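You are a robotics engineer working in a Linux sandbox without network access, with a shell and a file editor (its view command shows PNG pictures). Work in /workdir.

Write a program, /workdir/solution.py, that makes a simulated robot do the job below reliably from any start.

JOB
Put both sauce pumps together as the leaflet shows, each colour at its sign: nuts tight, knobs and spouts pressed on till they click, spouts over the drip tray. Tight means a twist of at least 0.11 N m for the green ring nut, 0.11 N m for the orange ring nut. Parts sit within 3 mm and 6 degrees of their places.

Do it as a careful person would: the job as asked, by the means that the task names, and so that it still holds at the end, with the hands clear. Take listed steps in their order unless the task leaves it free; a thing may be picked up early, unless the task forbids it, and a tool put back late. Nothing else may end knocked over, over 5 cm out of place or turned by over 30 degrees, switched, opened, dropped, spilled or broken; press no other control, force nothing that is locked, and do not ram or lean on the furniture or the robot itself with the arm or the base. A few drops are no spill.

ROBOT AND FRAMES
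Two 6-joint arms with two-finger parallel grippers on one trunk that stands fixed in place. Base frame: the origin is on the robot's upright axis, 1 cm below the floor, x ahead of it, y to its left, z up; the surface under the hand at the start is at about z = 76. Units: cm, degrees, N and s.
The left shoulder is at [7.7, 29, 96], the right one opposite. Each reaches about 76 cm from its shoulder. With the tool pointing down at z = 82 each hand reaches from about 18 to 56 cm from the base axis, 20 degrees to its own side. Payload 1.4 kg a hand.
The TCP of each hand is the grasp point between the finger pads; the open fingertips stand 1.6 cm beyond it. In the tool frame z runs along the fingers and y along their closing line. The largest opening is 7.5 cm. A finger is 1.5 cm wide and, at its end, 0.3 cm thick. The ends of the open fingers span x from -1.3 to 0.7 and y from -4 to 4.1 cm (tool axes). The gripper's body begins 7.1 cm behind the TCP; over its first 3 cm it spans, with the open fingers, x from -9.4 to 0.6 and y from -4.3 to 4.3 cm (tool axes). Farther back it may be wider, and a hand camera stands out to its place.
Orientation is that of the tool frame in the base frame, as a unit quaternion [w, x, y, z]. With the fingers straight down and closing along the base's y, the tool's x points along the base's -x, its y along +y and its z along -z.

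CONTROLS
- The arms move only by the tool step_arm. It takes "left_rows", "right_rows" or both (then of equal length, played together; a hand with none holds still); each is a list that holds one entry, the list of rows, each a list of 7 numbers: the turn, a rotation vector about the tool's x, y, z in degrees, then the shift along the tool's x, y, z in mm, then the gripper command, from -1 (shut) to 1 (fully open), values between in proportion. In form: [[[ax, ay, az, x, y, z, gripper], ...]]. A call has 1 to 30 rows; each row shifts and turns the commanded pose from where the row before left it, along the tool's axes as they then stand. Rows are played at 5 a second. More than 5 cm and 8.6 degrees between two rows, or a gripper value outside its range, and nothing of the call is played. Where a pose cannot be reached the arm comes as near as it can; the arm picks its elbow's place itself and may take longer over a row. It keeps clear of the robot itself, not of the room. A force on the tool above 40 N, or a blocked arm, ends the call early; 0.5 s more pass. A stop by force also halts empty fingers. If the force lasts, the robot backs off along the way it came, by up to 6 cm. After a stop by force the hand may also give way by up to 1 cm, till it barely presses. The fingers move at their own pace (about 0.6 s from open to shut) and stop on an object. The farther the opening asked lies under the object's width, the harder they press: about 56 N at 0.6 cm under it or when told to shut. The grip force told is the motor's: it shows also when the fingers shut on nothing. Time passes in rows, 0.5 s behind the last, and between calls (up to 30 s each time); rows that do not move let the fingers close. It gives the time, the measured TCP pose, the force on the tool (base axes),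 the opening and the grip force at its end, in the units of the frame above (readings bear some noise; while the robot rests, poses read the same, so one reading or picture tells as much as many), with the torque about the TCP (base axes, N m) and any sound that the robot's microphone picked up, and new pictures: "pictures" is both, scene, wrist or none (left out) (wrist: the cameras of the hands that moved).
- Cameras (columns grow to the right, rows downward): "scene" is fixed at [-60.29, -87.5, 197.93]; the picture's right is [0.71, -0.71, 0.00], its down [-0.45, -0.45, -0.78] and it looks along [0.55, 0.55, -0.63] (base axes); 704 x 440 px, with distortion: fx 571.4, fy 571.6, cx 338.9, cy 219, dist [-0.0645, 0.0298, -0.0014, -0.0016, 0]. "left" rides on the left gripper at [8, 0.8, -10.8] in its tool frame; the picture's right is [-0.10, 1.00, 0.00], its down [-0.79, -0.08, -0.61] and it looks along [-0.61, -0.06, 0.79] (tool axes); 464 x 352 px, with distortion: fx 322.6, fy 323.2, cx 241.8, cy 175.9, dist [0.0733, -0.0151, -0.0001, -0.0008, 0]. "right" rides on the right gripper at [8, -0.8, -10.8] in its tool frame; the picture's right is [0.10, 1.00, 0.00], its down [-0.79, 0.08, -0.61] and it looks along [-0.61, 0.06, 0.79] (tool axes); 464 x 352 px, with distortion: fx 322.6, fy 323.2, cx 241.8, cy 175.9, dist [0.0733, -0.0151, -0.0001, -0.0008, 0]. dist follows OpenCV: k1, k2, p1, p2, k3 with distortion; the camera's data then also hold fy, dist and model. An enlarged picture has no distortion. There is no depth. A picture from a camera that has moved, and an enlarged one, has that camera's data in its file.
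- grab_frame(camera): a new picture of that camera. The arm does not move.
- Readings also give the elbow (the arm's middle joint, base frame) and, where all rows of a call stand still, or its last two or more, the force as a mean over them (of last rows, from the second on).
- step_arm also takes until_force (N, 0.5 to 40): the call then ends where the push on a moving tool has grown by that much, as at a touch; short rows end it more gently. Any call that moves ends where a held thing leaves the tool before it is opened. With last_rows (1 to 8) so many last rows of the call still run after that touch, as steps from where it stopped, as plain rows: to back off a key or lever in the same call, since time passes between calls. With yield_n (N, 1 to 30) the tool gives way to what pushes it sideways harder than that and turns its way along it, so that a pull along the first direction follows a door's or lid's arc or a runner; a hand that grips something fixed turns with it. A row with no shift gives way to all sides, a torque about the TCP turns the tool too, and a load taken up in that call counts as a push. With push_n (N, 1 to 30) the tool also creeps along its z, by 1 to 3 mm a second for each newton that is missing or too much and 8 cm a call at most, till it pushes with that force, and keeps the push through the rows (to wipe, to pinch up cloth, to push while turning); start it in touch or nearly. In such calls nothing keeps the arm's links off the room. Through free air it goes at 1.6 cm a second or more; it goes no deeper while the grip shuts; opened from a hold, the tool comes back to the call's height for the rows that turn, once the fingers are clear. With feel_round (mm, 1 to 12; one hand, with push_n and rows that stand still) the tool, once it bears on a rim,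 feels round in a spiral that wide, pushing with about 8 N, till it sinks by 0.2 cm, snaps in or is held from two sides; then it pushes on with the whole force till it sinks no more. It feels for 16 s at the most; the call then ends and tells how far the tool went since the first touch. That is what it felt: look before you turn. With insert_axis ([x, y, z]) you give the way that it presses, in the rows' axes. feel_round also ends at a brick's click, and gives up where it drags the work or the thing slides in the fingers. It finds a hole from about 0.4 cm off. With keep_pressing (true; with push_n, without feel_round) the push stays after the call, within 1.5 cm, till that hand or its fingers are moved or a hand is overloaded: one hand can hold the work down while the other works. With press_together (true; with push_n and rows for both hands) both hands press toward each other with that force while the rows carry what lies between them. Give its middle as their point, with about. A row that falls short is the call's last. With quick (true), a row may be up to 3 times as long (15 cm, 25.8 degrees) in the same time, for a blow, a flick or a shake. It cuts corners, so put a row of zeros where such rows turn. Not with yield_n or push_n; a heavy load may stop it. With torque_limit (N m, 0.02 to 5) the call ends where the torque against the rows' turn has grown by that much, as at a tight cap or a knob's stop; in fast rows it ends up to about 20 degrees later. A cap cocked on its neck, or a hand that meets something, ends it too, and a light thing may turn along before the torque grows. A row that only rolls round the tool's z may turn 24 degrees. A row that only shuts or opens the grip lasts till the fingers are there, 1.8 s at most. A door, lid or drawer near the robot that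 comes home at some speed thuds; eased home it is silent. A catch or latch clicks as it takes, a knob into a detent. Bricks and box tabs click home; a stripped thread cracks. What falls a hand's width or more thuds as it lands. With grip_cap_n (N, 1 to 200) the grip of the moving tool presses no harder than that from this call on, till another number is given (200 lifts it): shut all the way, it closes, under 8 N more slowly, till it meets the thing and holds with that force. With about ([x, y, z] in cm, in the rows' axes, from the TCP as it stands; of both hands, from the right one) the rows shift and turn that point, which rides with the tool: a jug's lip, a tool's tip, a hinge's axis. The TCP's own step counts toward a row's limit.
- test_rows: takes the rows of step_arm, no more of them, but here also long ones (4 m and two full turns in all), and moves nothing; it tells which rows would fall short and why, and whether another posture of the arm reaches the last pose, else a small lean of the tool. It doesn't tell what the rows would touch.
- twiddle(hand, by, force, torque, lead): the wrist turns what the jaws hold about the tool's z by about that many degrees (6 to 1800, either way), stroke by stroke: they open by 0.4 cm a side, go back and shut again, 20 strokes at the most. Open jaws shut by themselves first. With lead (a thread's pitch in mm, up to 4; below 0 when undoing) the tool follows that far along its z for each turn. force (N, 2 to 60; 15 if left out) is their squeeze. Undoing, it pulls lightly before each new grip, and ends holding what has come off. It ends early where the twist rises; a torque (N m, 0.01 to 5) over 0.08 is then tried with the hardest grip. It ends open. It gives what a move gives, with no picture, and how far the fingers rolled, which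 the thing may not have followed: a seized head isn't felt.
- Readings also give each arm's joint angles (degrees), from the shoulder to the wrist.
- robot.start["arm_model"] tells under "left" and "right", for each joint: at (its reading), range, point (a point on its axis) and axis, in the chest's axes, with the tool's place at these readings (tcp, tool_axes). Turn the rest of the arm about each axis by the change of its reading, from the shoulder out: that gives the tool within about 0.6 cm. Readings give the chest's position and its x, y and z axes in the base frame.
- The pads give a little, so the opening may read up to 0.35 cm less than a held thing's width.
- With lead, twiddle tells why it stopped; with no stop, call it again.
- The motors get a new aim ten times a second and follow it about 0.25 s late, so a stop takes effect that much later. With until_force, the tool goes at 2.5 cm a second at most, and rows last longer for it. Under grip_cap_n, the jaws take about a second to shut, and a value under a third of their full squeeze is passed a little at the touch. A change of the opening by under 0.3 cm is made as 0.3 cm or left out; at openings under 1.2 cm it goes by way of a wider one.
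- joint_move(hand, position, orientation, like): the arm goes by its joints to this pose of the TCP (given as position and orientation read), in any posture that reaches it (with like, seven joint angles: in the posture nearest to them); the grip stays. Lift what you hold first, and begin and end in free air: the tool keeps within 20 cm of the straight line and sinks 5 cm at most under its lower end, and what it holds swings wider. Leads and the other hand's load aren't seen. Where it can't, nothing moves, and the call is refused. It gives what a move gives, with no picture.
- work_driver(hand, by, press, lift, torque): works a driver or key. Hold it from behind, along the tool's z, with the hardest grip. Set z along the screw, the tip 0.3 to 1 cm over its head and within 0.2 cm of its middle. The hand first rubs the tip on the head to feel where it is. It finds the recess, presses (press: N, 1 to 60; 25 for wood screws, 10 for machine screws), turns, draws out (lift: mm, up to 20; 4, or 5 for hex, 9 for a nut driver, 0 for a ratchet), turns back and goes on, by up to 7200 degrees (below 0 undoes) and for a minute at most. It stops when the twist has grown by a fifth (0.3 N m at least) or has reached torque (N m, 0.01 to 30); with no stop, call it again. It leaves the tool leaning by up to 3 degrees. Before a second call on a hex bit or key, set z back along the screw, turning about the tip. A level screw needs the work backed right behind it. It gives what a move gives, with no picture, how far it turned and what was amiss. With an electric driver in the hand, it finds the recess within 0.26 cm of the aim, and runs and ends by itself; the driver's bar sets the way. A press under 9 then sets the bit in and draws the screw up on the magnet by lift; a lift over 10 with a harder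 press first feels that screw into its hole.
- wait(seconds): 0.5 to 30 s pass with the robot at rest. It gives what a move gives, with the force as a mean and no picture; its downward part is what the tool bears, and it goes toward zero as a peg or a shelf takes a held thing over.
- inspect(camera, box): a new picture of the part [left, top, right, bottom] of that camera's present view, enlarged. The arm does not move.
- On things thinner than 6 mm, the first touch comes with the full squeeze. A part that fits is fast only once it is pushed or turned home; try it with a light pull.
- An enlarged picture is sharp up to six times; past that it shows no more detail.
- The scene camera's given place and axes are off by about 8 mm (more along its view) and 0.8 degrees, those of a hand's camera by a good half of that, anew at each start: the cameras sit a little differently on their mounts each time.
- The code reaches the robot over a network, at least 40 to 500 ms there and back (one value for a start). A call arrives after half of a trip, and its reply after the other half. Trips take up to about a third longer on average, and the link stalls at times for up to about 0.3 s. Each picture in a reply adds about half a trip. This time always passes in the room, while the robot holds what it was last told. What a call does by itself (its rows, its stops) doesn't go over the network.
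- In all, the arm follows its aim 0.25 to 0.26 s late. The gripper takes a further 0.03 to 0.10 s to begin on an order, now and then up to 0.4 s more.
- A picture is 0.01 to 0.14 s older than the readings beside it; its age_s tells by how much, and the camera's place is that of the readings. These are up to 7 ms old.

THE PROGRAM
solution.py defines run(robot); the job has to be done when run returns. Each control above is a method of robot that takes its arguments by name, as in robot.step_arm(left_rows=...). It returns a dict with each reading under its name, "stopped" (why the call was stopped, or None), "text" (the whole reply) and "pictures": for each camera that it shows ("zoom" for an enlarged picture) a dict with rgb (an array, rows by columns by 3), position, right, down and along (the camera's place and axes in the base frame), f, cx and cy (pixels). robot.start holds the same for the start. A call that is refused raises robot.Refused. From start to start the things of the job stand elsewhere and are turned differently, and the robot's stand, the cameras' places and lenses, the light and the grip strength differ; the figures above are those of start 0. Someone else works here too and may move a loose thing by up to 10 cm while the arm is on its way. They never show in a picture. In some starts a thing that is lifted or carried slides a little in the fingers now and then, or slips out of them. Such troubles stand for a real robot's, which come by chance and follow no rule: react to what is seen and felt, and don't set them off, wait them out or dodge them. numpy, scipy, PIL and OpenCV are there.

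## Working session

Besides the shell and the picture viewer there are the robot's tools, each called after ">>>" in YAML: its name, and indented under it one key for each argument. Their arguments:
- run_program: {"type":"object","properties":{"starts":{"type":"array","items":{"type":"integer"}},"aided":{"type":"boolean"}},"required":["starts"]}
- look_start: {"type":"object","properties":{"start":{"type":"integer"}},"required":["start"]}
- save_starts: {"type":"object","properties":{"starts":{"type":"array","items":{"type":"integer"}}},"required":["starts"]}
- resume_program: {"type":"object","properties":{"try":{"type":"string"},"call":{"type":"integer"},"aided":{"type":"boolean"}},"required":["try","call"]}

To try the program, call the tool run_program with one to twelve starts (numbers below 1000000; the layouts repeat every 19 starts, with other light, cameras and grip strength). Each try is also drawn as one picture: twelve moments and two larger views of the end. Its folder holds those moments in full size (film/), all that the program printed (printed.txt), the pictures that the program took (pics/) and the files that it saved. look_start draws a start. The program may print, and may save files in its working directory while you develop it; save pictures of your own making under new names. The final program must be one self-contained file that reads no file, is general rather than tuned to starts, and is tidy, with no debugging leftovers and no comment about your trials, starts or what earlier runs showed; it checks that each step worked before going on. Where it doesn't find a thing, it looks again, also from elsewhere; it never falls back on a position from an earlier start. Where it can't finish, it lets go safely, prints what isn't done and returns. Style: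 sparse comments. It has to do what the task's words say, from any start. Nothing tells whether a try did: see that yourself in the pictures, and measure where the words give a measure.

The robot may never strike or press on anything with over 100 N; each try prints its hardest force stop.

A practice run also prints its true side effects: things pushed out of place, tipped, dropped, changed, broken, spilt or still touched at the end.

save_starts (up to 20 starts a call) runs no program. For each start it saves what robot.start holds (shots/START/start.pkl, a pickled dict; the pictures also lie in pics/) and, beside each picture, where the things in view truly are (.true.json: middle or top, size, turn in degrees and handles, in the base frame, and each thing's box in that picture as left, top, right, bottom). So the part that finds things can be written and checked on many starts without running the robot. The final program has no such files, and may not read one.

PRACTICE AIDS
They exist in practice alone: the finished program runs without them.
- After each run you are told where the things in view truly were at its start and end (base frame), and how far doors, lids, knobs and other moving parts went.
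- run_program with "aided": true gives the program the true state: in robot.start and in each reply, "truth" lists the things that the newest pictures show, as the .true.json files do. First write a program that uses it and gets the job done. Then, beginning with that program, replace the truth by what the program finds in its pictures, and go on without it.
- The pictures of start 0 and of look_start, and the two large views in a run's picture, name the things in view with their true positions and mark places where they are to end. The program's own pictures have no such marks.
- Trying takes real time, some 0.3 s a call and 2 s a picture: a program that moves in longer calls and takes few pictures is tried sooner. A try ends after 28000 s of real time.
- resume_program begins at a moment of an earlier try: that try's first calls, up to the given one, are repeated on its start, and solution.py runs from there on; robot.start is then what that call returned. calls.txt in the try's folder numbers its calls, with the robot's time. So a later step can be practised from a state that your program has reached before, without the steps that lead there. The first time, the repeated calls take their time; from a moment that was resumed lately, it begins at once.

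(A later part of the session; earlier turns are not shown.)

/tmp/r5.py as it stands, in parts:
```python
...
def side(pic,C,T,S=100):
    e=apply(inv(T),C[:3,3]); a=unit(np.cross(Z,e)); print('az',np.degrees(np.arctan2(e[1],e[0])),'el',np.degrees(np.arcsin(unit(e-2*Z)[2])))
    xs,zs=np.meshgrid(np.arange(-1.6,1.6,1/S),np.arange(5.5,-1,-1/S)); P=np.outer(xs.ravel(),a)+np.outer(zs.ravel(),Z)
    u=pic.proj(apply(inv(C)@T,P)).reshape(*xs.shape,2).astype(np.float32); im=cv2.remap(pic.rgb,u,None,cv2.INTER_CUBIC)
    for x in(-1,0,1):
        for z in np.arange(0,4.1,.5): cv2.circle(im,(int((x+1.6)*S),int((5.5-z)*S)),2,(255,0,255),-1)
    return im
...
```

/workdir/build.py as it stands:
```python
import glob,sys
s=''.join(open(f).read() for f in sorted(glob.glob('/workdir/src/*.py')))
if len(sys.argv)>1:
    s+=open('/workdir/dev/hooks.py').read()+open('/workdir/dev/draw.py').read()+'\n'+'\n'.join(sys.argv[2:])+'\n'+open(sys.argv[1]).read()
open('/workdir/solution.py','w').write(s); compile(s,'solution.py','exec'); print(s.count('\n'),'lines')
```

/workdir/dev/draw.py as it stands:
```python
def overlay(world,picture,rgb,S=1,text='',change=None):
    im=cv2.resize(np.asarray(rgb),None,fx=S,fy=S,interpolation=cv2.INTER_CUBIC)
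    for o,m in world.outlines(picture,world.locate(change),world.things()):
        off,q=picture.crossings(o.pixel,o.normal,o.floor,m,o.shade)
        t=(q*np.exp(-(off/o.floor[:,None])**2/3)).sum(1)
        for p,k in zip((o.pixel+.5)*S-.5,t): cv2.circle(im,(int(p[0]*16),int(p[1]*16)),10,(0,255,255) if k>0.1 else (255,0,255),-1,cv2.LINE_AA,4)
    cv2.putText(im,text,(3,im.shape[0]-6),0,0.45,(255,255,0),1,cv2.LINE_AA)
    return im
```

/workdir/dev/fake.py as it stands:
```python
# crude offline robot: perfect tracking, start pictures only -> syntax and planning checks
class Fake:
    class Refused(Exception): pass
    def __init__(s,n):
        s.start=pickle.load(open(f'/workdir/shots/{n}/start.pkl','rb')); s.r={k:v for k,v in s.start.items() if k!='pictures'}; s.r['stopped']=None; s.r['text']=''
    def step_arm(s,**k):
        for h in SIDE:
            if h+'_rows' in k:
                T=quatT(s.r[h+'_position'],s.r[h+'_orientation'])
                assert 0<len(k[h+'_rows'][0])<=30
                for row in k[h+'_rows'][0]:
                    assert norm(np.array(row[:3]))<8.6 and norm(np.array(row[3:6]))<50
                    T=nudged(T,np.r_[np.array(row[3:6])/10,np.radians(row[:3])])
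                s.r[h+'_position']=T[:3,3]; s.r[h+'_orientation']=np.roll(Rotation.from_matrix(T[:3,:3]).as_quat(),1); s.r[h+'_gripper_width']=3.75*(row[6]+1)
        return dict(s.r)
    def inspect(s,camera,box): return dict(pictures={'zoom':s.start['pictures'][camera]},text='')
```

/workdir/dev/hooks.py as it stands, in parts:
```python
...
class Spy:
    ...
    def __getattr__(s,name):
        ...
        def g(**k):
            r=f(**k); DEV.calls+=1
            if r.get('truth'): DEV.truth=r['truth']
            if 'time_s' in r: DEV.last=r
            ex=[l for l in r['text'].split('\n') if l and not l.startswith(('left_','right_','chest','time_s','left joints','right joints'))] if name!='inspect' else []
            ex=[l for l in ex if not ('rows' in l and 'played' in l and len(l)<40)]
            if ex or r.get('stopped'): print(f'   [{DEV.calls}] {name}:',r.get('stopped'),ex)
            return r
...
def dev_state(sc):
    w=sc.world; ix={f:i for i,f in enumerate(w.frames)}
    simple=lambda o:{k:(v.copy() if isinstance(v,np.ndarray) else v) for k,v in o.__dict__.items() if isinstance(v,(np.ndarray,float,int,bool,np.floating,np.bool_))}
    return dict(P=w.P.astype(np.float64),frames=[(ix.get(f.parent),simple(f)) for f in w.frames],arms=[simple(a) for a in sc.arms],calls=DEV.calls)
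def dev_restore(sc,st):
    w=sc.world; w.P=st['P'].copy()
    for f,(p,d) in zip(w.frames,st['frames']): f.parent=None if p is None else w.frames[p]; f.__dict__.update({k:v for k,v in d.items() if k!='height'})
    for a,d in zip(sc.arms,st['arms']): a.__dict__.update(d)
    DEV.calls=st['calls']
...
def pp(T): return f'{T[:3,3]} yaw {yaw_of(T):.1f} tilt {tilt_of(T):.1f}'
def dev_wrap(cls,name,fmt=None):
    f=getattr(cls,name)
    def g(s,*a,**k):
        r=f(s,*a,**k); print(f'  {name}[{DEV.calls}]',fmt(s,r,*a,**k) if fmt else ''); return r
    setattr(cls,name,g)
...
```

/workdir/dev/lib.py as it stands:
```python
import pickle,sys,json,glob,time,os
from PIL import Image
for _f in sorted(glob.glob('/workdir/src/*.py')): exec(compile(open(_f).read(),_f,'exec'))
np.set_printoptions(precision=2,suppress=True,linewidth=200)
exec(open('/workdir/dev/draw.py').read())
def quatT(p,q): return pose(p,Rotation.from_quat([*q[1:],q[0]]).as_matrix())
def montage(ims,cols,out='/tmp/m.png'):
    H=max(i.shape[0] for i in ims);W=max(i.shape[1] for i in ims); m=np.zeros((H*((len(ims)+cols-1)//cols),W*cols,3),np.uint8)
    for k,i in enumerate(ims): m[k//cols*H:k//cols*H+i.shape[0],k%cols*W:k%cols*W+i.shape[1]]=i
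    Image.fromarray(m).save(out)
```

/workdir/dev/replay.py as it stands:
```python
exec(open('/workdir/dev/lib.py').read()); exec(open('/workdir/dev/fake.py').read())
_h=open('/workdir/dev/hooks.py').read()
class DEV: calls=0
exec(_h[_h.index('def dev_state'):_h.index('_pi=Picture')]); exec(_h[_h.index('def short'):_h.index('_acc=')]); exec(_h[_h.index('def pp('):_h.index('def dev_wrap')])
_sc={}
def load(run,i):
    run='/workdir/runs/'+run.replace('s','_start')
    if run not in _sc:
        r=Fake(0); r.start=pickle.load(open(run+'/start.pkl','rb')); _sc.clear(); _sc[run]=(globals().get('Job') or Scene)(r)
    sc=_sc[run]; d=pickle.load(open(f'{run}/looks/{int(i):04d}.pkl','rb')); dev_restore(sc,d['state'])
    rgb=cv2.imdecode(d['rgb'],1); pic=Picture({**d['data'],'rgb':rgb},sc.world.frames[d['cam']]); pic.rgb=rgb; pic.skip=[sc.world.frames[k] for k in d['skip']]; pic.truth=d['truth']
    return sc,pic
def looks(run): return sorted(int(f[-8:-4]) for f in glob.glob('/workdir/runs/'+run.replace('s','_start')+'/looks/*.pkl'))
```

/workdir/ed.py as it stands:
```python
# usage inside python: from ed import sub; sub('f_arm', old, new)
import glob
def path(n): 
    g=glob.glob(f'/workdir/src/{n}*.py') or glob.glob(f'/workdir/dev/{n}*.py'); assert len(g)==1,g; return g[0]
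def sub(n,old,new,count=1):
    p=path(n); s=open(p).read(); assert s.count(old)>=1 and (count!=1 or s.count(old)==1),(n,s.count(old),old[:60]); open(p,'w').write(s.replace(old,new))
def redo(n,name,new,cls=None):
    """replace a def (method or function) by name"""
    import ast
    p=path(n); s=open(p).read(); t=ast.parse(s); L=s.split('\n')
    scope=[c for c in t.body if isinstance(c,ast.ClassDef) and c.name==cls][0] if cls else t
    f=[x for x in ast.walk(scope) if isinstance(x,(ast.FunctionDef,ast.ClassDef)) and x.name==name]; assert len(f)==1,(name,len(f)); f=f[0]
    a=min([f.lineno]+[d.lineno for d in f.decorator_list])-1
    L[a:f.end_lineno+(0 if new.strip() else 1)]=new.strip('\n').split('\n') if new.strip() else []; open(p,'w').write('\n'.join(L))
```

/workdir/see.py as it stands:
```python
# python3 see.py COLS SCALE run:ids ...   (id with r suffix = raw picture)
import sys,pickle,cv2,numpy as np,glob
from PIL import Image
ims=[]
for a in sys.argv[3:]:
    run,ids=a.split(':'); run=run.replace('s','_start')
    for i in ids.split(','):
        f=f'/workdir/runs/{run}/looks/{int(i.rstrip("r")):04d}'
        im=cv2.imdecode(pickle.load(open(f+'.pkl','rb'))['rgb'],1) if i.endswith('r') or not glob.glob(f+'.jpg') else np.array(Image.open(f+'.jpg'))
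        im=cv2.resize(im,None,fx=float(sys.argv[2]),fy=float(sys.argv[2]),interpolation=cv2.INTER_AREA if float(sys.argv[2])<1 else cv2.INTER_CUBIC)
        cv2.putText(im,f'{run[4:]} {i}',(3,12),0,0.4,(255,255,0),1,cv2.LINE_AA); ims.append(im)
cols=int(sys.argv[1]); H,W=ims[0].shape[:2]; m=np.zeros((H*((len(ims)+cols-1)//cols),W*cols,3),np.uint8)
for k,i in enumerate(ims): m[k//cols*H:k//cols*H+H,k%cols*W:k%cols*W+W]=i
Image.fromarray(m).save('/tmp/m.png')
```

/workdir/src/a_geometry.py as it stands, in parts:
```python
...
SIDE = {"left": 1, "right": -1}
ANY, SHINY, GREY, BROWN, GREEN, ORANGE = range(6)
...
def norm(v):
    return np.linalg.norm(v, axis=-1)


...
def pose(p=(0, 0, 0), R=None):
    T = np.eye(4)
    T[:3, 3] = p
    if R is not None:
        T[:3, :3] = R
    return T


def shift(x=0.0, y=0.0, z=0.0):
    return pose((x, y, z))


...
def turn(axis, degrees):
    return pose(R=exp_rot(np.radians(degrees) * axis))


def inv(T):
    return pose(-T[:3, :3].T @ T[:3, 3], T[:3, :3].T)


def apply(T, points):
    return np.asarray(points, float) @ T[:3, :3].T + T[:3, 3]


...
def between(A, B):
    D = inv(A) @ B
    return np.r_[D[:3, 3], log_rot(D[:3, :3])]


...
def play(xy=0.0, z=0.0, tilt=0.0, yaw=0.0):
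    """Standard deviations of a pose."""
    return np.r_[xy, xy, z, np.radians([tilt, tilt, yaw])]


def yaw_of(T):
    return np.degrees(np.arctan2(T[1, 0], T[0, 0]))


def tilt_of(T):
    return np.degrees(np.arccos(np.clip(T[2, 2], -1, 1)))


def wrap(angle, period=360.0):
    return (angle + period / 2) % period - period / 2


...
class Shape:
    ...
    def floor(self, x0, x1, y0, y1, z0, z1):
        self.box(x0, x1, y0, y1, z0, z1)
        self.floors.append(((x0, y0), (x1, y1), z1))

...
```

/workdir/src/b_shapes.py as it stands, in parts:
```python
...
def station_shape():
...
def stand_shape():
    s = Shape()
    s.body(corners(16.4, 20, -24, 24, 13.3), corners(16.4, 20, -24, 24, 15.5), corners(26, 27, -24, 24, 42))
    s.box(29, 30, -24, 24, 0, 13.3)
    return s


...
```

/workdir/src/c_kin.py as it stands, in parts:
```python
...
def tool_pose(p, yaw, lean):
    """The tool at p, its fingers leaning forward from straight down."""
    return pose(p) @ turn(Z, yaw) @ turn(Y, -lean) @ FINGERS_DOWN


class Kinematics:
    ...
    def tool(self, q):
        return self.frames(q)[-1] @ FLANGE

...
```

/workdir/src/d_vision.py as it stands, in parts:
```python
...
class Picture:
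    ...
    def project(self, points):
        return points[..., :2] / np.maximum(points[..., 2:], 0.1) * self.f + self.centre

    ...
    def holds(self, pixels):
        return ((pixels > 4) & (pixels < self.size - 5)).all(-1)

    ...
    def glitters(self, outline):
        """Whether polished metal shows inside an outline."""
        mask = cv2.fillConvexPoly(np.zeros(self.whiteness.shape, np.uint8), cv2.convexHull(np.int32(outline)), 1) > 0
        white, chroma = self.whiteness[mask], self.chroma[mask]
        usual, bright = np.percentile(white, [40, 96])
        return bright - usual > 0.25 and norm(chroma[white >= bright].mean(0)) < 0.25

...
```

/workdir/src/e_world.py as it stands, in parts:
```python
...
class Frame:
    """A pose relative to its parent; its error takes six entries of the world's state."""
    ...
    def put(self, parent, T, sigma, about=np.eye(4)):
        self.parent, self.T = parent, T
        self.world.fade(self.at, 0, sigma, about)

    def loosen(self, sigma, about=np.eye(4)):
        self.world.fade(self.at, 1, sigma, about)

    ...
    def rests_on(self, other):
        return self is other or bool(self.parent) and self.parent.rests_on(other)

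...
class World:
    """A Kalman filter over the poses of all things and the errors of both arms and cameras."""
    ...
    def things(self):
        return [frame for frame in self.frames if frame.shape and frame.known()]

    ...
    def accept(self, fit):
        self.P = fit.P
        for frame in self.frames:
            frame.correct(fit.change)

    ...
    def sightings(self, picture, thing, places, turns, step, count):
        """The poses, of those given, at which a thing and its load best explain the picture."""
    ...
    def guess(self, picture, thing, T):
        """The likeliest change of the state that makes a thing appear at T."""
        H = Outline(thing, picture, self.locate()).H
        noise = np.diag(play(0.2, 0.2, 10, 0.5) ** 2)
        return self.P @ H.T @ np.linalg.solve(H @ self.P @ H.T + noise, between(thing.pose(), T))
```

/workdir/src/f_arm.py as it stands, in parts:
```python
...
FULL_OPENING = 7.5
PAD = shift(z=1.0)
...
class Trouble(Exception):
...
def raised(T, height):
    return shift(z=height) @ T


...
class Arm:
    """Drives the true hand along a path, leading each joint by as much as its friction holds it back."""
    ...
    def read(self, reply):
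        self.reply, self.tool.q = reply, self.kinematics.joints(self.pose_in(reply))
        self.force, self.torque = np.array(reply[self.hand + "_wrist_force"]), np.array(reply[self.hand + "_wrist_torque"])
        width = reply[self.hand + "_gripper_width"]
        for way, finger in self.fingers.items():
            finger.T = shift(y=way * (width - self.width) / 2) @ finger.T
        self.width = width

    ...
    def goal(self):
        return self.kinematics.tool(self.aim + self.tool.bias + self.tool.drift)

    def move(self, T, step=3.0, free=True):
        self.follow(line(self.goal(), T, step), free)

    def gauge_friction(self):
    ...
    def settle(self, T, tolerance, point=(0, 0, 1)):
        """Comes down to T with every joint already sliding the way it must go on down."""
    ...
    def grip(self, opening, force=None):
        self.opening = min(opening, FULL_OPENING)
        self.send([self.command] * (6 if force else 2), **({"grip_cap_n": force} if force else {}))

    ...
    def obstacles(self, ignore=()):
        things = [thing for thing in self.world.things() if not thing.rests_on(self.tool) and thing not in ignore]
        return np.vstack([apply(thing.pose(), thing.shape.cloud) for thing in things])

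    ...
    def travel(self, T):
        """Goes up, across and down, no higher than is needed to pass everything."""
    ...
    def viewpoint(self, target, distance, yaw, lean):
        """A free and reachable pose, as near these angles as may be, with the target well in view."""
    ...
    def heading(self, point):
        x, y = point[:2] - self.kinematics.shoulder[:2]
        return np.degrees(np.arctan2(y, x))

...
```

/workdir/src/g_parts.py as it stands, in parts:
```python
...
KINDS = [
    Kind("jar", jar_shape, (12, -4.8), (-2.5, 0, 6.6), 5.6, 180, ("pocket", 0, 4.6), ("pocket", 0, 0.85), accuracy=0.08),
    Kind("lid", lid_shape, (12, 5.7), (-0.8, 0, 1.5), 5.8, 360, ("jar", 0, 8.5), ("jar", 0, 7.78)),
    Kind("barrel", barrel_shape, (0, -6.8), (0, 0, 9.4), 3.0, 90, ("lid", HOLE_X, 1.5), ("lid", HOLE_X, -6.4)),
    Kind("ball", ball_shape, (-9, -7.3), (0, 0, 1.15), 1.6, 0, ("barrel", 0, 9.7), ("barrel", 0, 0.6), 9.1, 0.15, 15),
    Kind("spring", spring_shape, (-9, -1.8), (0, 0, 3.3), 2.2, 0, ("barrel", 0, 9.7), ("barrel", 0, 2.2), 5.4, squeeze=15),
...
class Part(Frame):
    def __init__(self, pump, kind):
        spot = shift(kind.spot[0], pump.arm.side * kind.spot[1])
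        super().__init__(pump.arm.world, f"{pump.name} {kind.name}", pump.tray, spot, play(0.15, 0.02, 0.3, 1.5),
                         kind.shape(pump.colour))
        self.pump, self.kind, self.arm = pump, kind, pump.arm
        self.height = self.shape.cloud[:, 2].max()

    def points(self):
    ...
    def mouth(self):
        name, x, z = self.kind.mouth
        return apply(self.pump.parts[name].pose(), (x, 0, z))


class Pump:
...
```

View /tmp/m.png

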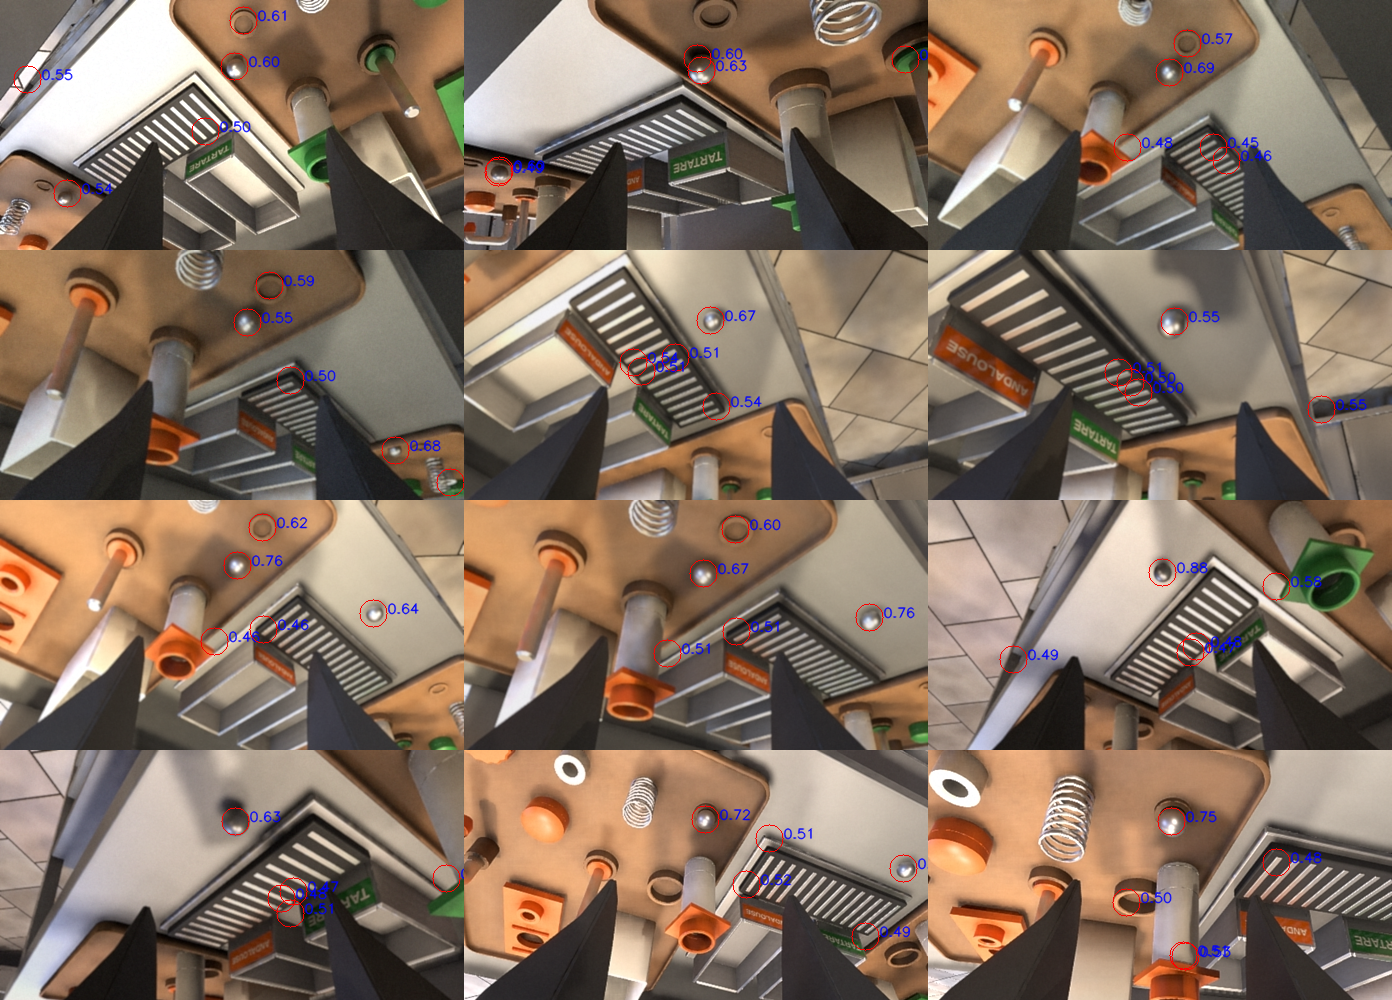

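```bash
cd /workdir && cat > src/h_scene.py <<'E'


# ---------------------------------------------------------------- finding things

SEEN = 0.36


def disc(centre, radius, step):
    offsets = np.mgrid[-radius:radius:step, -radius:radius:step].reshape(2, -1).T
    return centre[:2] + offsets[norm(offsets) < radius]


def fit_score(fit, thing):
    group = [o for o in fit.outlines if o.thing.rests_on(thing)]
    return sum(o.support * len(o.pixel) for o in group) / (sum(len(o.pixel) for o in group) + 20)


def shows(fit, picture, part):
    if fit.support.get(part, 0) < SEEN:
        return False
    return part.kind.name != "ball" or picture.glitters(next(o.pixel for o in fit.outlines if o.thing is part))


class Scene:
    def __init__(self, robot):
        self.world = World()
        self.arms = [Arm(robot, self.world, hand) for hand in SIDE]
        layout = Frame(self.world, "layout", self.world.table, shift(44, 3), play(10, 0, 0, 7))
        self.station = Frame(self.world, "station", layout, shift(), play(2, 0, 0, 3), station_shape())
        self.stand = Frame(self.world, "leaflet stand", layout, shift(), play(), stand_shape())
        self.station.lost = True
        self.pumps = [Pump("green", GREEN, self.arms[0], layout, self.station),
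                      Pump("orange", ORANGE, self.arms[1], layout, self.station)]
        self.parts = [pump.parts[kind.name] for kind in KINDS for pump in self.pumps]

    def other(self, arm):
        return self.arms[arm is self.arms[0]]

    def fit(self, arm, picture, group=None, change=None):
        others = [thing for thing in self.world.things() if not thing.rests_on(arm.tool)]
        skip = [thing for thing in others if group and not thing.rests_on(group)]
        return self.world.fit(picture, skip + list(self.other(arm).fingers.values()), change)

    def look(self, arm, points=None, border=1.5, group=None):
        fit = self.fit(arm, arm.picture(points, border), group)
        self.world.accept(fit)
        return fit.support

    def sees(self, arm, part, border=2.5):
        picture = arm.picture(part.points(), border)
        fit = self.fit(arm, picture)
        if shows(fit, picture, part):
            self.world.accept(fit)
            return True
        return False

    def face(self, arm, target, swing=0, lean=5, distance=32):
        arm.travel(arm.viewpoint(target, distance, arm.heading(target) + arm.side * swing, lean))

    def spot(self, arm, thing, radius):
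        """Looks for a tray or the station when the camera's own place is still in doubt."""
        picture, T, was_lost = arm.picture(), thing.pose(), thing.lost
        thing.lost = False
        xy = disc(T[:3, 3], radius, radius / 28)
        turns = [turn(Z, yaw_of(T) + angle) for angle in range(-16, 17, 4)]
        guesses = self.world.sightings(picture, thing, np.c_[xy, np.full(len(xy), T[2, 3])], turns, radius / 28, 4)
        fits = [self.fit(arm, picture, thing, self.world.guess(picture, thing, guess)) for _, guess in guesses]
        scores = [fit_score(fit, thing) for fit in fits]
        if max(scores) < 0.45:
            thing.lost = was_lost
            return False
        self.world.accept(fits[np.argmax(scores)])
        return True

    def find(self, arm, thing, radius):
        for x, y, swing in ((-2, 0, 0), (-9, 8, 10), (-9, -8, -10), (7, 0, 20), (-2, 0, -25)):
            self.face(arm, apply(thing.pose(), (x, y, 2)), swing, distance=36)
            if self.spot(arm, thing, radius):
                return
        raise Trouble(f"the {thing.name} was not found")

    def survey(self):
        for arm in self.arms:
            arm.opening = 1.5
            arm.move(tool_pose((27, arm.side * 27, 104), 0, 12))
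        for pump in self.pumps:
            arm, tray, supports = pump.arm, pump.tray, []
            arm.gauge_friction()
            self.find(arm, tray, 24)
            for x, swing, lean in ((0, 0, 0), (-4, 35, 10), (8, 0, 20), (-4, -30, 5)):
                self.face(arm, apply(tray.pose(), (x, 0, 2)), swing, lean)
                supports.append(self.look(arm, group=tray))
            for part in self.parts:
                if part.parent is tray:
                    part.lost = np.median([seen[part] for seen in supports if part in seen] or [0]) < SEEN
            self.find(arm, self.station, 10)
            self.park(arm)
        for part in sorted(self.parts, key=lambda part: -part.height):
            if part.lost:
                self.seek(part)

    def seek(self, part):
        """Searches round where a part was last known to be."""
        arm, last, tried = part.arm, part.pose(), []
        part.lost = True
        self.park(self.other(arm))
        tour = ((0, -2, 0), (0, -2, 35), (-2, -12, 0), (12, -2, -20), (0, 10, -20), (-10, 0, 20), (22, 0, 25), (22, -4, -25))
        for reach, (x, y, swing) in itertools.product((20, 40), tour):
            self.face(arm, self.world.floor(last[None, :2, 3] + [x, arm.side * y])[0], swing)
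            picture = arm.picture()
            self.world.accept(self.fit(arm, picture))
            for T in self.candidates(picture, part, disc(last[:3, 3], reach, 0.25)):
                if sum(norm(between(T, earlier)) < 0.6 for earlier in tried) < 2:
                    tried.append(T)
                    part.set_down(T, play(0.3, 0.1, 0.5, 6))
                    if self.sees(arm, part):
                        return
                    part.lost = True
        raise Trouble(f"the {part.name} was not found")

    def candidates(self, picture, part, xy):
        places = self.world.floor(xy)
        places = places[picture.holds(picture.project(apply(inv(picture.camera.pose()), places)))]
        turns = [turn(Z, angle) for angle in range(0, part.kind.period or 1, 10)]
        part.lost = False
        found = self.world.sightings(picture, part, places, turns, 0.25, 3) if len(places) else []
        part.lost = True
        return [T for score, T in found if score > 0.3]

    def park(self, arm):
        x, y = self.station.pose()[:2, 3]
        T = tool_pose((max(26, x - 16), 0.5 * y + arm.side * 34, 103), 0, 12)
        if norm(between(arm.goal(), T)) > 3:
            arm.travel(T)

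    def stand_by(self, arm, target):
        """Takes a hand out of the other's way, to where it sees the work from the side."""
        arm.travel(arm.viewpoint(target, 35, yaw_of(self.station.pose()) - 55 * arm.side, 25))

    def follow_station(self, arm):
        """Looks whether the station still stands where it did, and finds it anew if not."""
        fit = self.fit(arm, arm.picture())
        if fit_score(fit, self.station) > 0.5:
            self.world.accept(fit)
            return True
        before = self.station.pose()
        self.station.loosen(play(5, 0, 0, 10))
        if not self.spot(arm, self.station, 12):
            self.park(self.other(arm))
            self.find(arm, self.station, 14)
            return False
        return norm(between(before, self.station.pose())) < 1
E
cat > src/i_job.py <<'E'


# ---------------------------------------------------------------- the job

Plan = collections.namedtuple("Plan", "cost arm pick spin")
IN_GRIP = np.r_[0.1, 0.03, 0.1, np.radians([1.0, 2.5, 1.5])]


class Job(Scene):
    def plans(self, arm, part):
        """The ways within reach to take a part so that it can also be put in its place."""
        kind, T, seat = part.kind, part.pose(), part.seat()
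        point, rise = apply(T, kind.pad), part.mouth()[2] - seat[2, 3] + 2
        yaws = yaw_of(T) + np.arange(0, 360, 180 if kind.period > 90 else 15)
        for yaw, lean in itertools.product(yaws, range(0, 56, 5)):
            pick = tool_pose(point, yaw, lean) @ inv(PAD)
            swing = wrap(yaw - arm.heading(point))
            if abs(swing) > 110 or arm.margin(pick) < 1:
                continue
            for spin in range(0, 360, kind.period or 15):
                swing_there = wrap(yaw - yaw_of(T) + spin + yaw_of(seat) - arm.heading(seat[:3, 3]))
                if abs(swing_there) < (110 if kind.period else 50):
                    place = seat @ turn(Z, spin) @ inv(T) @ pick
                    margin = min(map(arm.margin, (pick, raised(pick, 8), raised(place, kind.release), raised(place, rise))))
                    cost = abs(lean - 15) + (abs(swing) + abs(swing_there)) / 5 + 2 * max(0, 15 - margin)
                    if margin > 1:
                        yield Plan(cost + 45 * (arm is not part.arm), arm, pick, spin)

    def plan(self, part):
        plans = sorted((plan for arm in self.arms for plan in self.plans(arm, part)), key=lambda plan: plan.cost)
        hands = [thing for thing in self.world.things() if any(thing.rests_on(arm.tool) for arm in self.arms)]
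        cloud = part.arm.obstacles(hands + [part])

        @functools.cache
        def room(i):
            _, arm, pick, spin = plans[i]
            place = raised(part.seat(), part.kind.release) @ turn(Z, spin) @ inv(part.pose()) @ pick
            return min(arm.room(raised(T, up), cloud, part.kind.width + 1.6) for T in (pick, place) for up in (0, 3))

        for gap, i in itertools.product((0.2, 0.0), range(min(len(plans), 400))):
            if room(i) > gap:
                return plans[i]
        raise Trouble(f"no way to take the {part.name}")

    def fetch(self, part):
        _, arm, pick, part.spin = self.plan(part)
        grasp = inv(part.pose()) @ pick
        self.stand_by(self.other(arm), part.mouth())
        arm.opening = min(part.kind.width + 3.0, FULL_OPENING)
        arm.travel(raised(pick, part.height - part.kind.pad[2] + 3.5))
        part.loosen(play(0.1, 0, 0, 1))
        if not self.sees(arm, part, 4):
            part.lost = True
            raise Trouble(f"the {part.name} has been moved")
        arm.opening = min(part.kind.width + 1.6, FULL_OPENING)
        arm.settle(raised(part.pose() @ grasp, 1.5), 0.15)
        self.look(arm, part.points(), 3)
        arm.move(part.pose() @ grasp, 0.3)
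        arm.grip(0, part.kind.squeeze)
        held = inv(arm.tool.pose()) @ part.pose()
        held = shift(y=-apply(held, part.kind.pad)[1]) @ held
        part.put(arm.tool, held, IN_GRIP, inv(held) @ PAD)
        self.check_grip(arm, part)
        arm.move(raised(arm.goal(), 3.5), 0.6)
        return arm

    def check_grip(self, arm, part):
        if not -0.55 < arm.width - part.kind.width < 0.3:
            raise Trouble(f"the {part.name} is not in the {arm.hand} hand")

    def carrying(self, part, height):
        """The tool's pose that holds a part straight over its seat."""
        return part.seat() @ turn(Z, part.spin) @ shift(z=height) @ inv(part.T)

    def offset(self, part):
        return (inv(part.seat()) @ part.pose())[:3, 3]

    def bring(self, arm, part):
        helper = self.other(arm)
        for _ in range(3):
            top = max(apply(t.pose(), t.shape.cloud)[:, 2].max() for t in self.world.things() if t.rests_on(self.station))
            arm.travel(self.carrying(part, top + 2 - part.seat()[2, 3]))
            part.loosen(IN_GRIP, inv(part.T) @ PAD)
            if self.follow_station(helper):
                break
            self.stand_by(helper, part.mouth())
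        self.look(arm)

    def sight(self, arm, part):
        """Both hands look closely at a part and the mouth that it is to enter."""
        points = np.vstack([part.points(), part.mouth() - 1.5 * Z])
        return [self.look(hand, points) for hand in (arm, self.other(arm))]

    def insert(self, arm, part):
        kind, depth = part.kind, part.mouth()[2] - part.seat()[2, 3]
        for attempt in range(5):
            for _ in range(4):
                arm.settle(self.carrying(part, depth + 0.5), kind.accuracy, part.T[:3, 3])
                self.sight(arm, part)
                if norm(self.offset(part)[:2]) < 1.3 * kind.accuracy:
                    break
            entered = max(depth - 1.0, kind.release)
            arm.move(raised(arm.goal(), entered - self.offset(part)[2]), 0.15, free=False)
            if self.offset(part)[2] < entered + 0.4:
                break
            part.loosen(IN_GRIP, inv(part.T) @ PAD)
            self.sight(arm, part)
        else:
            raise Trouble(f"the {part.name} does not go in")
        if entered > kind.release:
            arm.move(self.carrying(part, kind.release), 0.3, free=False)

    def let_go(self, arm, part):
        arm.grip(part.kind.width + 1.2)
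        base = part.base()
        part.put(base, inv(base.pose()) @ part.seat() @ turn(Z, part.spin), play(0.1, 0.2, 1, 2))
        arm.move(raised(arm.goal(), part.height - part.kind.pad[2] + 3), 0.6)

    def install(self, part):
        if part.lost:
            self.seek(part)
        arm = self.fetch(part)
        self.bring(arm, part)
        self.insert(arm, part)
        self.let_go(arm, part)
        self.sight(arm, part)
E
cat > /tmp/e.py <<'E'
import sys; sys.path.insert(0,'/workdir')
from ed import *
sub('g_p','''        self.height = self.shape.cloud[:, 2].max()
''','''        self.height, self.spin = self.shape.cloud[:, 2].max(), 0
        self.lost = kind.name == "ball"

    def set_down(self, T, sigma):
        self.put(self.world.table, inv(self.world.table.T) @ T, sigma, pose(R=T[:3, :3].T))
        self.lost = False
''')
sub('hooks',"'left joints','right joints'))]","'left joints','right joints','truth'))]")
open('/workdir/dev/hooks.py','a').write('''
def checkpoint(sc,tag):
    os.makedirs('cp',exist_ok=True); pickle.dump(dict(state=dev_state(sc),last={k:v for k,v in DEV.last.items() if k!='pictures'}),open(f'cp/{DEV.calls:04d}.pkl','wb')); print(f'== {tag} @call {DEV.calls} t={DEV.last["time_s"]:.0f} real={time.time()-DEV.t0:.0f}')
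def dev_job(robot):
    spy=Spy(robot)
    if 'FROM' in globals():
        d='/workdir/runs/'+FROM[0].replace('s','_start',1); spy.start=pickle.load(open(d+'/start.pkl','rb'))
    pickle.dump(spy.start,open('start.pkl','wb'))
    sc=DEV.scene=Job(spy)
    if 'FROM' in globals():
        c=pickle.load(open(f'{d}/cp/{FROM[1]:04d}.pkl','rb')); dev_restore(sc,c['state']); DEV.last=c['last']
    return sc
dev_wrap(Arm,'grip',lambda s,r,*a,**k:f'{s.hand} {a} width {s.width} F {s.force} grip {s.reply[s.hand+"_finger_force"]}')
dev_wrap(Arm,'move',lambda s,r,T,*a,**k:f'{s.hand} err {s.tool.pose()[:3,3]-T[:3,3]} F {s.force} M {s.torque}')
dev_wrap(Scene,'sees',lambda s,r,arm,part,*a:f'{part.name} {r} {pp(part.pose())}')
dev_wrap(Scene,'spot',lambda s,r,arm,t,*a:f'{t.name} {r} {pp(t.pose())}')
dev_wrap(Job,'plan',lambda s,r,part:f'{part.name} {r.arm.hand} cost {r.cost:.0f} lean {180-tilt_of(r.pick):.0f} yaw {wrap(yaw_of(r.pick)+180):.0f} spin {r.spin}')
dev_wrap(Job,'sight',lambda s,r,arm,part:f'{part.name} off {pp(inv(part.seat()@turn(Z,part.spin))@part.pose())}'+(f' pad {apply(part.T,part.kind.pad)}' if part.parent is arm.tool else ''))
''')
E
python3 /tmp/e.py && cat > dev/x_first.py <<'E'
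def run(robot):
    try:
        sc=dev_job(robot)
        if 'FROM' not in globals(): sc.survey()
        for part in sc.parts[A:B]:
            checkpoint(sc,part.name)
            for k in range(2):
                try: sc.install(part); break
                except Trouble as t:
                    print('TROUBLE',t)
                    if not part.lost: raise
        checkpoint(sc,'end')
    except Exception: traceback.print_exc(file=sys.stdout)
    print('real',time.time()-DEV.t0); print(' '*3000)
E
cat > /tmp/a.py <<'E'
exec(open('/workdir/dev/replay.py').read())
for run in ('007s0','007s1'):
    sc,pic=load(run,34)
    for part in sc.parts:
        t=time.time()
        try:
            r=sc.plan(part); print(f'{part.name} {r.arm.hand} cost {r.cost:.0f} lean {180-tilt_of(r.pick):.0f} yaw {wrap(yaw_of(r.pick)+180):.0f} spin {r.spin} {time.time()-t:.1f}s')
        except Trouble as e: print(e)
        b=part.base(); part.put(b,inv(b.pose())@part.seat(),play())
E
python3 /tmp/a.py
```

```text
green jar left cost 9 lean 15 yaw -1 spin 0 0.1s
orange jar right cost 19 lean 20 yaw -1 spin 0 0.0s
green lid left cost 17 lean 25 yaw -1 spin 0 0.1s
orange lid right cost 25 lean 30 yaw -1 spin 0 0.1s
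green barrel left cost 2 lean 15 yaw -31 spin 0 0.1s
orange barrel right cost 3 lean 15 yaw 45 spin 0 0.2s
green ball left cost 0 lean 15 yaw -31 spin 0 0.3s
orange ball right cost 1 lean 15 yaw 44 spin 0 0.4s
green spring left cost 1 lean 15 yaw -16 spin 345 0.2s
orange spring right cost 2 lean 15 yaw 29 spin 15 0.3s
green piston left cost 1 lean 15 yaw -16 spin 345 0.2s
orange piston right cost 2 lean 15 yaw 14 spin 30 0.3s
green nut left cost 1 lean 15 yaw 14 spin 315 0.2s
orange nut right cost 11 lean 15 yaw -1 spin 45 0.2s
green collar left cost 4 lean 15 yaw -1 spin 330 0.2s
orange collar right cost 6 lean 15 yaw 14 spin 30 0.3s
green knob left cost 1 lean 15 yaw -1 spin 330 0.2s
orange knob right cost 1 lean 15 yaw 14 spin 30 0.3s
green spout left cost 10 lean 15 yaw -2 spin 0 0.0s
orange spout right cost 10 lean 15 yaw -0 spin 0 0.0s
green jar left cost 6 lean 15 yaw -4 spin 0 0.1s
orange jar right cost 12 lean 15 yaw -5 spin 0 0.0s
green lid left cost 5 lean 15 yaw -4 spin 0 0.0s
orange lid right cost 14 lean 20 yaw -5 spin 0 0.0s
green barrel left cost 12 lean 25 yaw -19 spin 0 0.1s
orange barrel right cost 11 lean 25 yaw 25 spin 0 0.1s
green ball left cost 7 lean 20 yaw -19 spin 0 0.3s
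orange ball right cost 7 lean 20 yaw 40 spin 345 0.4s
green spring left cost 8 lean 20 yaw -4 spin 345 0.2s
orange spring right cost 6 lean 20 yaw 25 spin 0 0.3s
green piston left cost 12 lean 25 yaw -4 spin 345 0.2s
orange piston right cost 12 lean 25 yaw 10 spin 15 0.2s
green nut left cost 11 lean 25 yaw 11 spin 330 0.2s
orange nut right cost 13 lean 25 yaw 10 spin 15 0.2s
green collar left cost 12 lean 25 yaw -4 spin 345 0.2s
orange collar right cost 12 lean 25 yaw 10 spin 15 0.2s
green knob left cost 12 lean 25 yaw -4 spin 345 0.2s
orange knob right cost 11 lean 25 yaw 10 spin 15 0.2s
green spout left cost 7 lean 15 yaw -4 spin 0 0.0s
orange spout right cost 9 lean 15 yaw -5 spin 0 0.0s
```

```bash
cd /workdir && python3 build.py dev/x_first.py 'A,B=0,12'
```

```text
1451 lines
```

>>> run_program:
  starts: [1]
  aided: true

```text
start 1: the program ran to its end; ended at 80 s after 47 calls; force stops 0; side effects: pumps jar tartare is still touched; picture: runs/008_start1/film.png
truly, at the start (base frame, cm): sauce station middle [45.5, 3.3, 77.1], turned -94.0 degrees; sauce jar middle [55.2, 20.5, 79.5], turned -92.0 degrees; green jar lid middle [55.6, 31.0, 76.7], turned -92.0 degrees; green pump barrel middle [43.1, 19.0, 80.1], turned -92.0 degrees; valve ball middle [32.3, 3.0, 75.6], turned -157.0 degrees; pump spring middle [34.3, 24.4, 77.3], turned -92.0 degrees; green piston middle [43.4, 25.8, 79.5], turned -92.0 degrees; portion collar middle [34.6, 29.9, 76.1], turned -92.0 degrees; sauce jar middle [53.8, -14.9, 79.5], turned -94.0 degrees; orange jar lid middle [53.2, -25.4, 76.7], turned -94.0 degrees; orange pump barrel middle [42.0, -12.2, 80.1], turned -94.0 degrees; valve ball middle [36.6, -10.7, 76.1], turned -99.0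 degrees; pump spring middle [32.7, -16.6, 77.3], turned -94.0 degrees; orange piston middle [41.6, -19.0, 79.5], turned -94.0 degrees; portion collar middle [32.3, -22.1, 76.1], turned -94.0 degrees; green ring nut middle [34.8, 35.9, 76.1], turned -92.0 degrees
truly, at the end (base frame, cm): sauce station middle [45.5, 3.3, 77.1], turned -94.0 degrees; sauce jar middle [54.8, 20.7, 81.9], turned -93.0 degrees; green jar lid middle [55.6, 31.0, 76.7], turned -92.0 degrees; green pump barrel middle [43.1, 19.0, 80.1], turned -92.0 degrees; valve ball middle [32.3, 3.0, 75.6], turned -157.0 degrees; pump spring middle [34.3, 24.4, 77.3], turned -92.0 degrees; green piston middle [43.4, 25.8, 79.5], turned -92.0 degrees; portion collar middle [34.6, 29.9, 76.1], turned -92.0 degrees; sauce jar middle [53.8, -14.9, 79.5], turned -94.0 degrees; orange jar lid middle [53.2, -25.4, 76.7], turned -94.0 degrees; orange pump barrel middle [42.0, -12.2, 80.1], turned -94.0 degrees; valve ball middle [36.6, -10.7, 76.1], turned -99.0 degrees; pump spring middle [32.7, -16.6, 77.3], turned -94.0 degrees; orange piston middle [41.6, -19.0, 79.5], turned -94.0 degrees; portion collar middle [32.3, -22.1, 76.1], turned -94.0 degrees; green ring nut middle [34.8, 35.9, 76.1], turned -92.0 degrees
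```

```bash
cd /workdir && cut -c1-200 runs/008_start1/printed.txt | tail -48
```

```text
  travel[24] right to [ 30.81 -18.38  95.57] err [-0.17 -0.2  -0.27] q [23.  2. 18. 61. -5. 37.]
   look 25 r x1.0 rfing:39 rfing:29 otray:68 ojar:55 olid:60 obarr:61 ospri:80 opist:72 onut:53 ocoll:64 oknob:67 ospou:59
  travel[26] right to [ 40.27 -23.12  94.21] err [-0.07  0.01  0.21] q [11.  9. 13. 46.  1. -2.]
   look 27 r x1.0 rfing:36 rfing:36 otray:76 ojar:68 olid:54 obarr:60 opist:65
  travel[28] right to [ 34.72 -23.23  96.01] err [-0.05 -0.07  0.08] q [ 17.  10.   8.  67.   3. -32.]
   look 29 r x1.0 rfing:39 rfing:47 otray:70 ojar:70 olid:53 obarr:60 ospri:72 opist:70 ocoll:78 oknob:78 ospou:72
  travel[30] right to [37.13 -4.22 97.72] err [-0.01 -0.06  0.13] q [ 40.  26. -17.  64.   1.  -2.]
   look 31 r x1.0 rfing:23 rfing:47 stat:66
  spot[31] station True [45.55  2.24 75.  ] yaw -5.1 tilt 0.0
  travel[32] right to [ 29.55 -32.88 103.  ] err [-0.14  0.12 -0.01] q [-5. -8.  9. 75.  2. -7.]
  travel[33] left to [29.91 18.94 94.59] err [-0.09  0.14  0.1 ] q [-24.   4.  18.  65.   0.  -1.]
   look 34 l x1.0 lfing:74 lfing:59 stat:58 gtray:70 gjar:65 glid:71 gbarr:68 gspri:79 gpist:68 gcoll:73 gknob:72 otray:67 ojar:57 olid:27 obarr:45 opist:45 oknob:54
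   look 35 l x4.9 stat:0 gball:81
  sees[35] green ball True [32.42  2.3  74.95] yaw 0.0 tilt 0.0
  travel[36] left to [ 29.54  35.18 103.  ] err [ 0.07 -0.11  0.09] q [13. -7. 10. 77. -3. 10.]
  travel[37] right to [ 29.71 -13.03  93.83] err [ 0.2  -0.17 -0.21] q [36. 10. 13. 60.  1. -2.]
   look 38 r x1.0 rfing:11 rfing:47 stat:60 gtray:77 gball:67 gspri:48 gnut:79 gcoll:50 gknob:62 otray:67 ojar:61 olid:55 obarr:55 ospri:79 opist:69 oknob:71
   look 39 r x4.9 stat:5 gball:78 oball:75
  sees[39] orange ball True [32.36  2.55 74.93] yaw -0.0 tilt 0.0
== green jar @call 39 t=64 real=50
  plan[39] green jar left cost 6 lean 15 yaw -4 spin 0
  travel[40] right to [41.93 -3.3  97.44] err [-0.13  0.16  0.2 ] q [ 37.  26. -17.  54.   7. -14.]
  travel[41] left to [52.96 19.7  88.35] err [-0.04  0.16  0.31] q [-11.  46. -28.  59.   2. -10.]
   look 42 l x1.1 lfing:73 lfing:78 stat:82 gtray:81 gjar:76 glid:64
  sees[42] green jar True [55.69 19.41 75.34] yaw -4.0 tilt 0.2
  settle[43] err [ 0.01 -0.06  0.04] F [0.5 0.1 1. ]
   look 44 l x1.0 lfing:67 lfing:75 stat:83 gtray:74 gjar:73 glid:74
  move[45] left err [-0.   -0.02 -0.07] F [ 0.4 -0.5  0.5] M [-0.02  0.04  0.02]
  grip[46] left (0, 30.0) width 5.57 F [-0.6 -0.4 -0.9] grip 29.6
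  move[47] left err [-0.37  0.24 -1.48] F [-0.7 -0.3 -1.9] M [-0.05  0.    0.  ]
TROUBLE no clear way for the left hand
Traceback (most recent call last):
  File "solution.py", line 1445, in run
    try: sc.install(part); break
         ~~~~~~~~~~^^^^^^
  File "solution.py", line 1348, in install
    self.bring(arm, part)
    ~~~~~~~~~~^^^^^^^^^^^
  File "solution.py", line 1307, in bring
    arm.travel(self.carrying(part, top + 2 - part.seat()[2, 3]))
    ~~~~~~~~~~^^^^^^^^^^^^^^^^^^^^^^^^^^^^^^^^^^^^^^^^^^^^^^^^^^
  File "solution.py", line 1405, in g
    r=f(s,*a,**k); print(f'  {name}[{DEV.calls}]',fmt(s,r,*a,**k) if fmt else ''); return r
  File "solution.py", line 972, in travel
    raise Trouble(f"no clear way for the {self.hand} hand")
<run_path>.Trouble: no clear way for the left hand
real 63.431822538375854
                                                                                                                                                                                                        
```

```bash
cd /workdir && python3 see.py 3 1 008s1:21,25,38,35,42,44; grep -n "look" runs/008_start1/printed.txt | cut -c1-60
```

```text
5:   look 6 l x1.0 lfing:75 lfing:72 gtray:69 gjar:73 glid:6
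8:   look 8 l x1.0 lfing:75 lfing:75 gtray:65 gjar:78 glid:6
10:   look 10 l x1.0 lfing:78 lfing:71 gtray:67 gjar:71 glid
12:   look 12 l x1.0 lfing:78 lfing:77 gtray:77 gjar:74 glid
14:   look 14 l x1.0 lfing:72 lfing:76 gtray:72 gjar:69 glid
16:   look 16 l x1.0 lfing:69 lfing:54 stat:59
21:   look 21 r x1.0 rfing:48 rfing:52 otray:67 ojar:60 olid
24:   look 23 r x1.0 rfing:37 rfing:42 otray:69 ojar:64 olid
26:   look 25 r x1.0 rfing:39 rfing:29 otray:68 ojar:55 olid
28:   look 27 r x1.0 rfing:36 rfing:36 otray:76 ojar:68 olid
30:   look 29 r x1.0 rfing:39 rfing:47 otray:70 ojar:70 olid
32:   look 31 r x1.0 rfing:23 rfing:47 stat:66
36:   look 34 l x1.0 lfing:74 lfing:59 stat:58 gtray:70 gjar
37:   look 35 l x4.9 stat:0 gball:81
41:   look 38 r x1.0 rfing:11 rfing:47 stat:60 gtray:77 gbal
42:   look 39 r x4.9 stat:5 gball:78 oball:75
48:   look 42 l x1.1 lfing:73 lfing:78 stat:82 gtray:81 gjar
51:   look 44 l x1.0 lfing:67 lfing:75 stat:83 gtray:74 gjar
```

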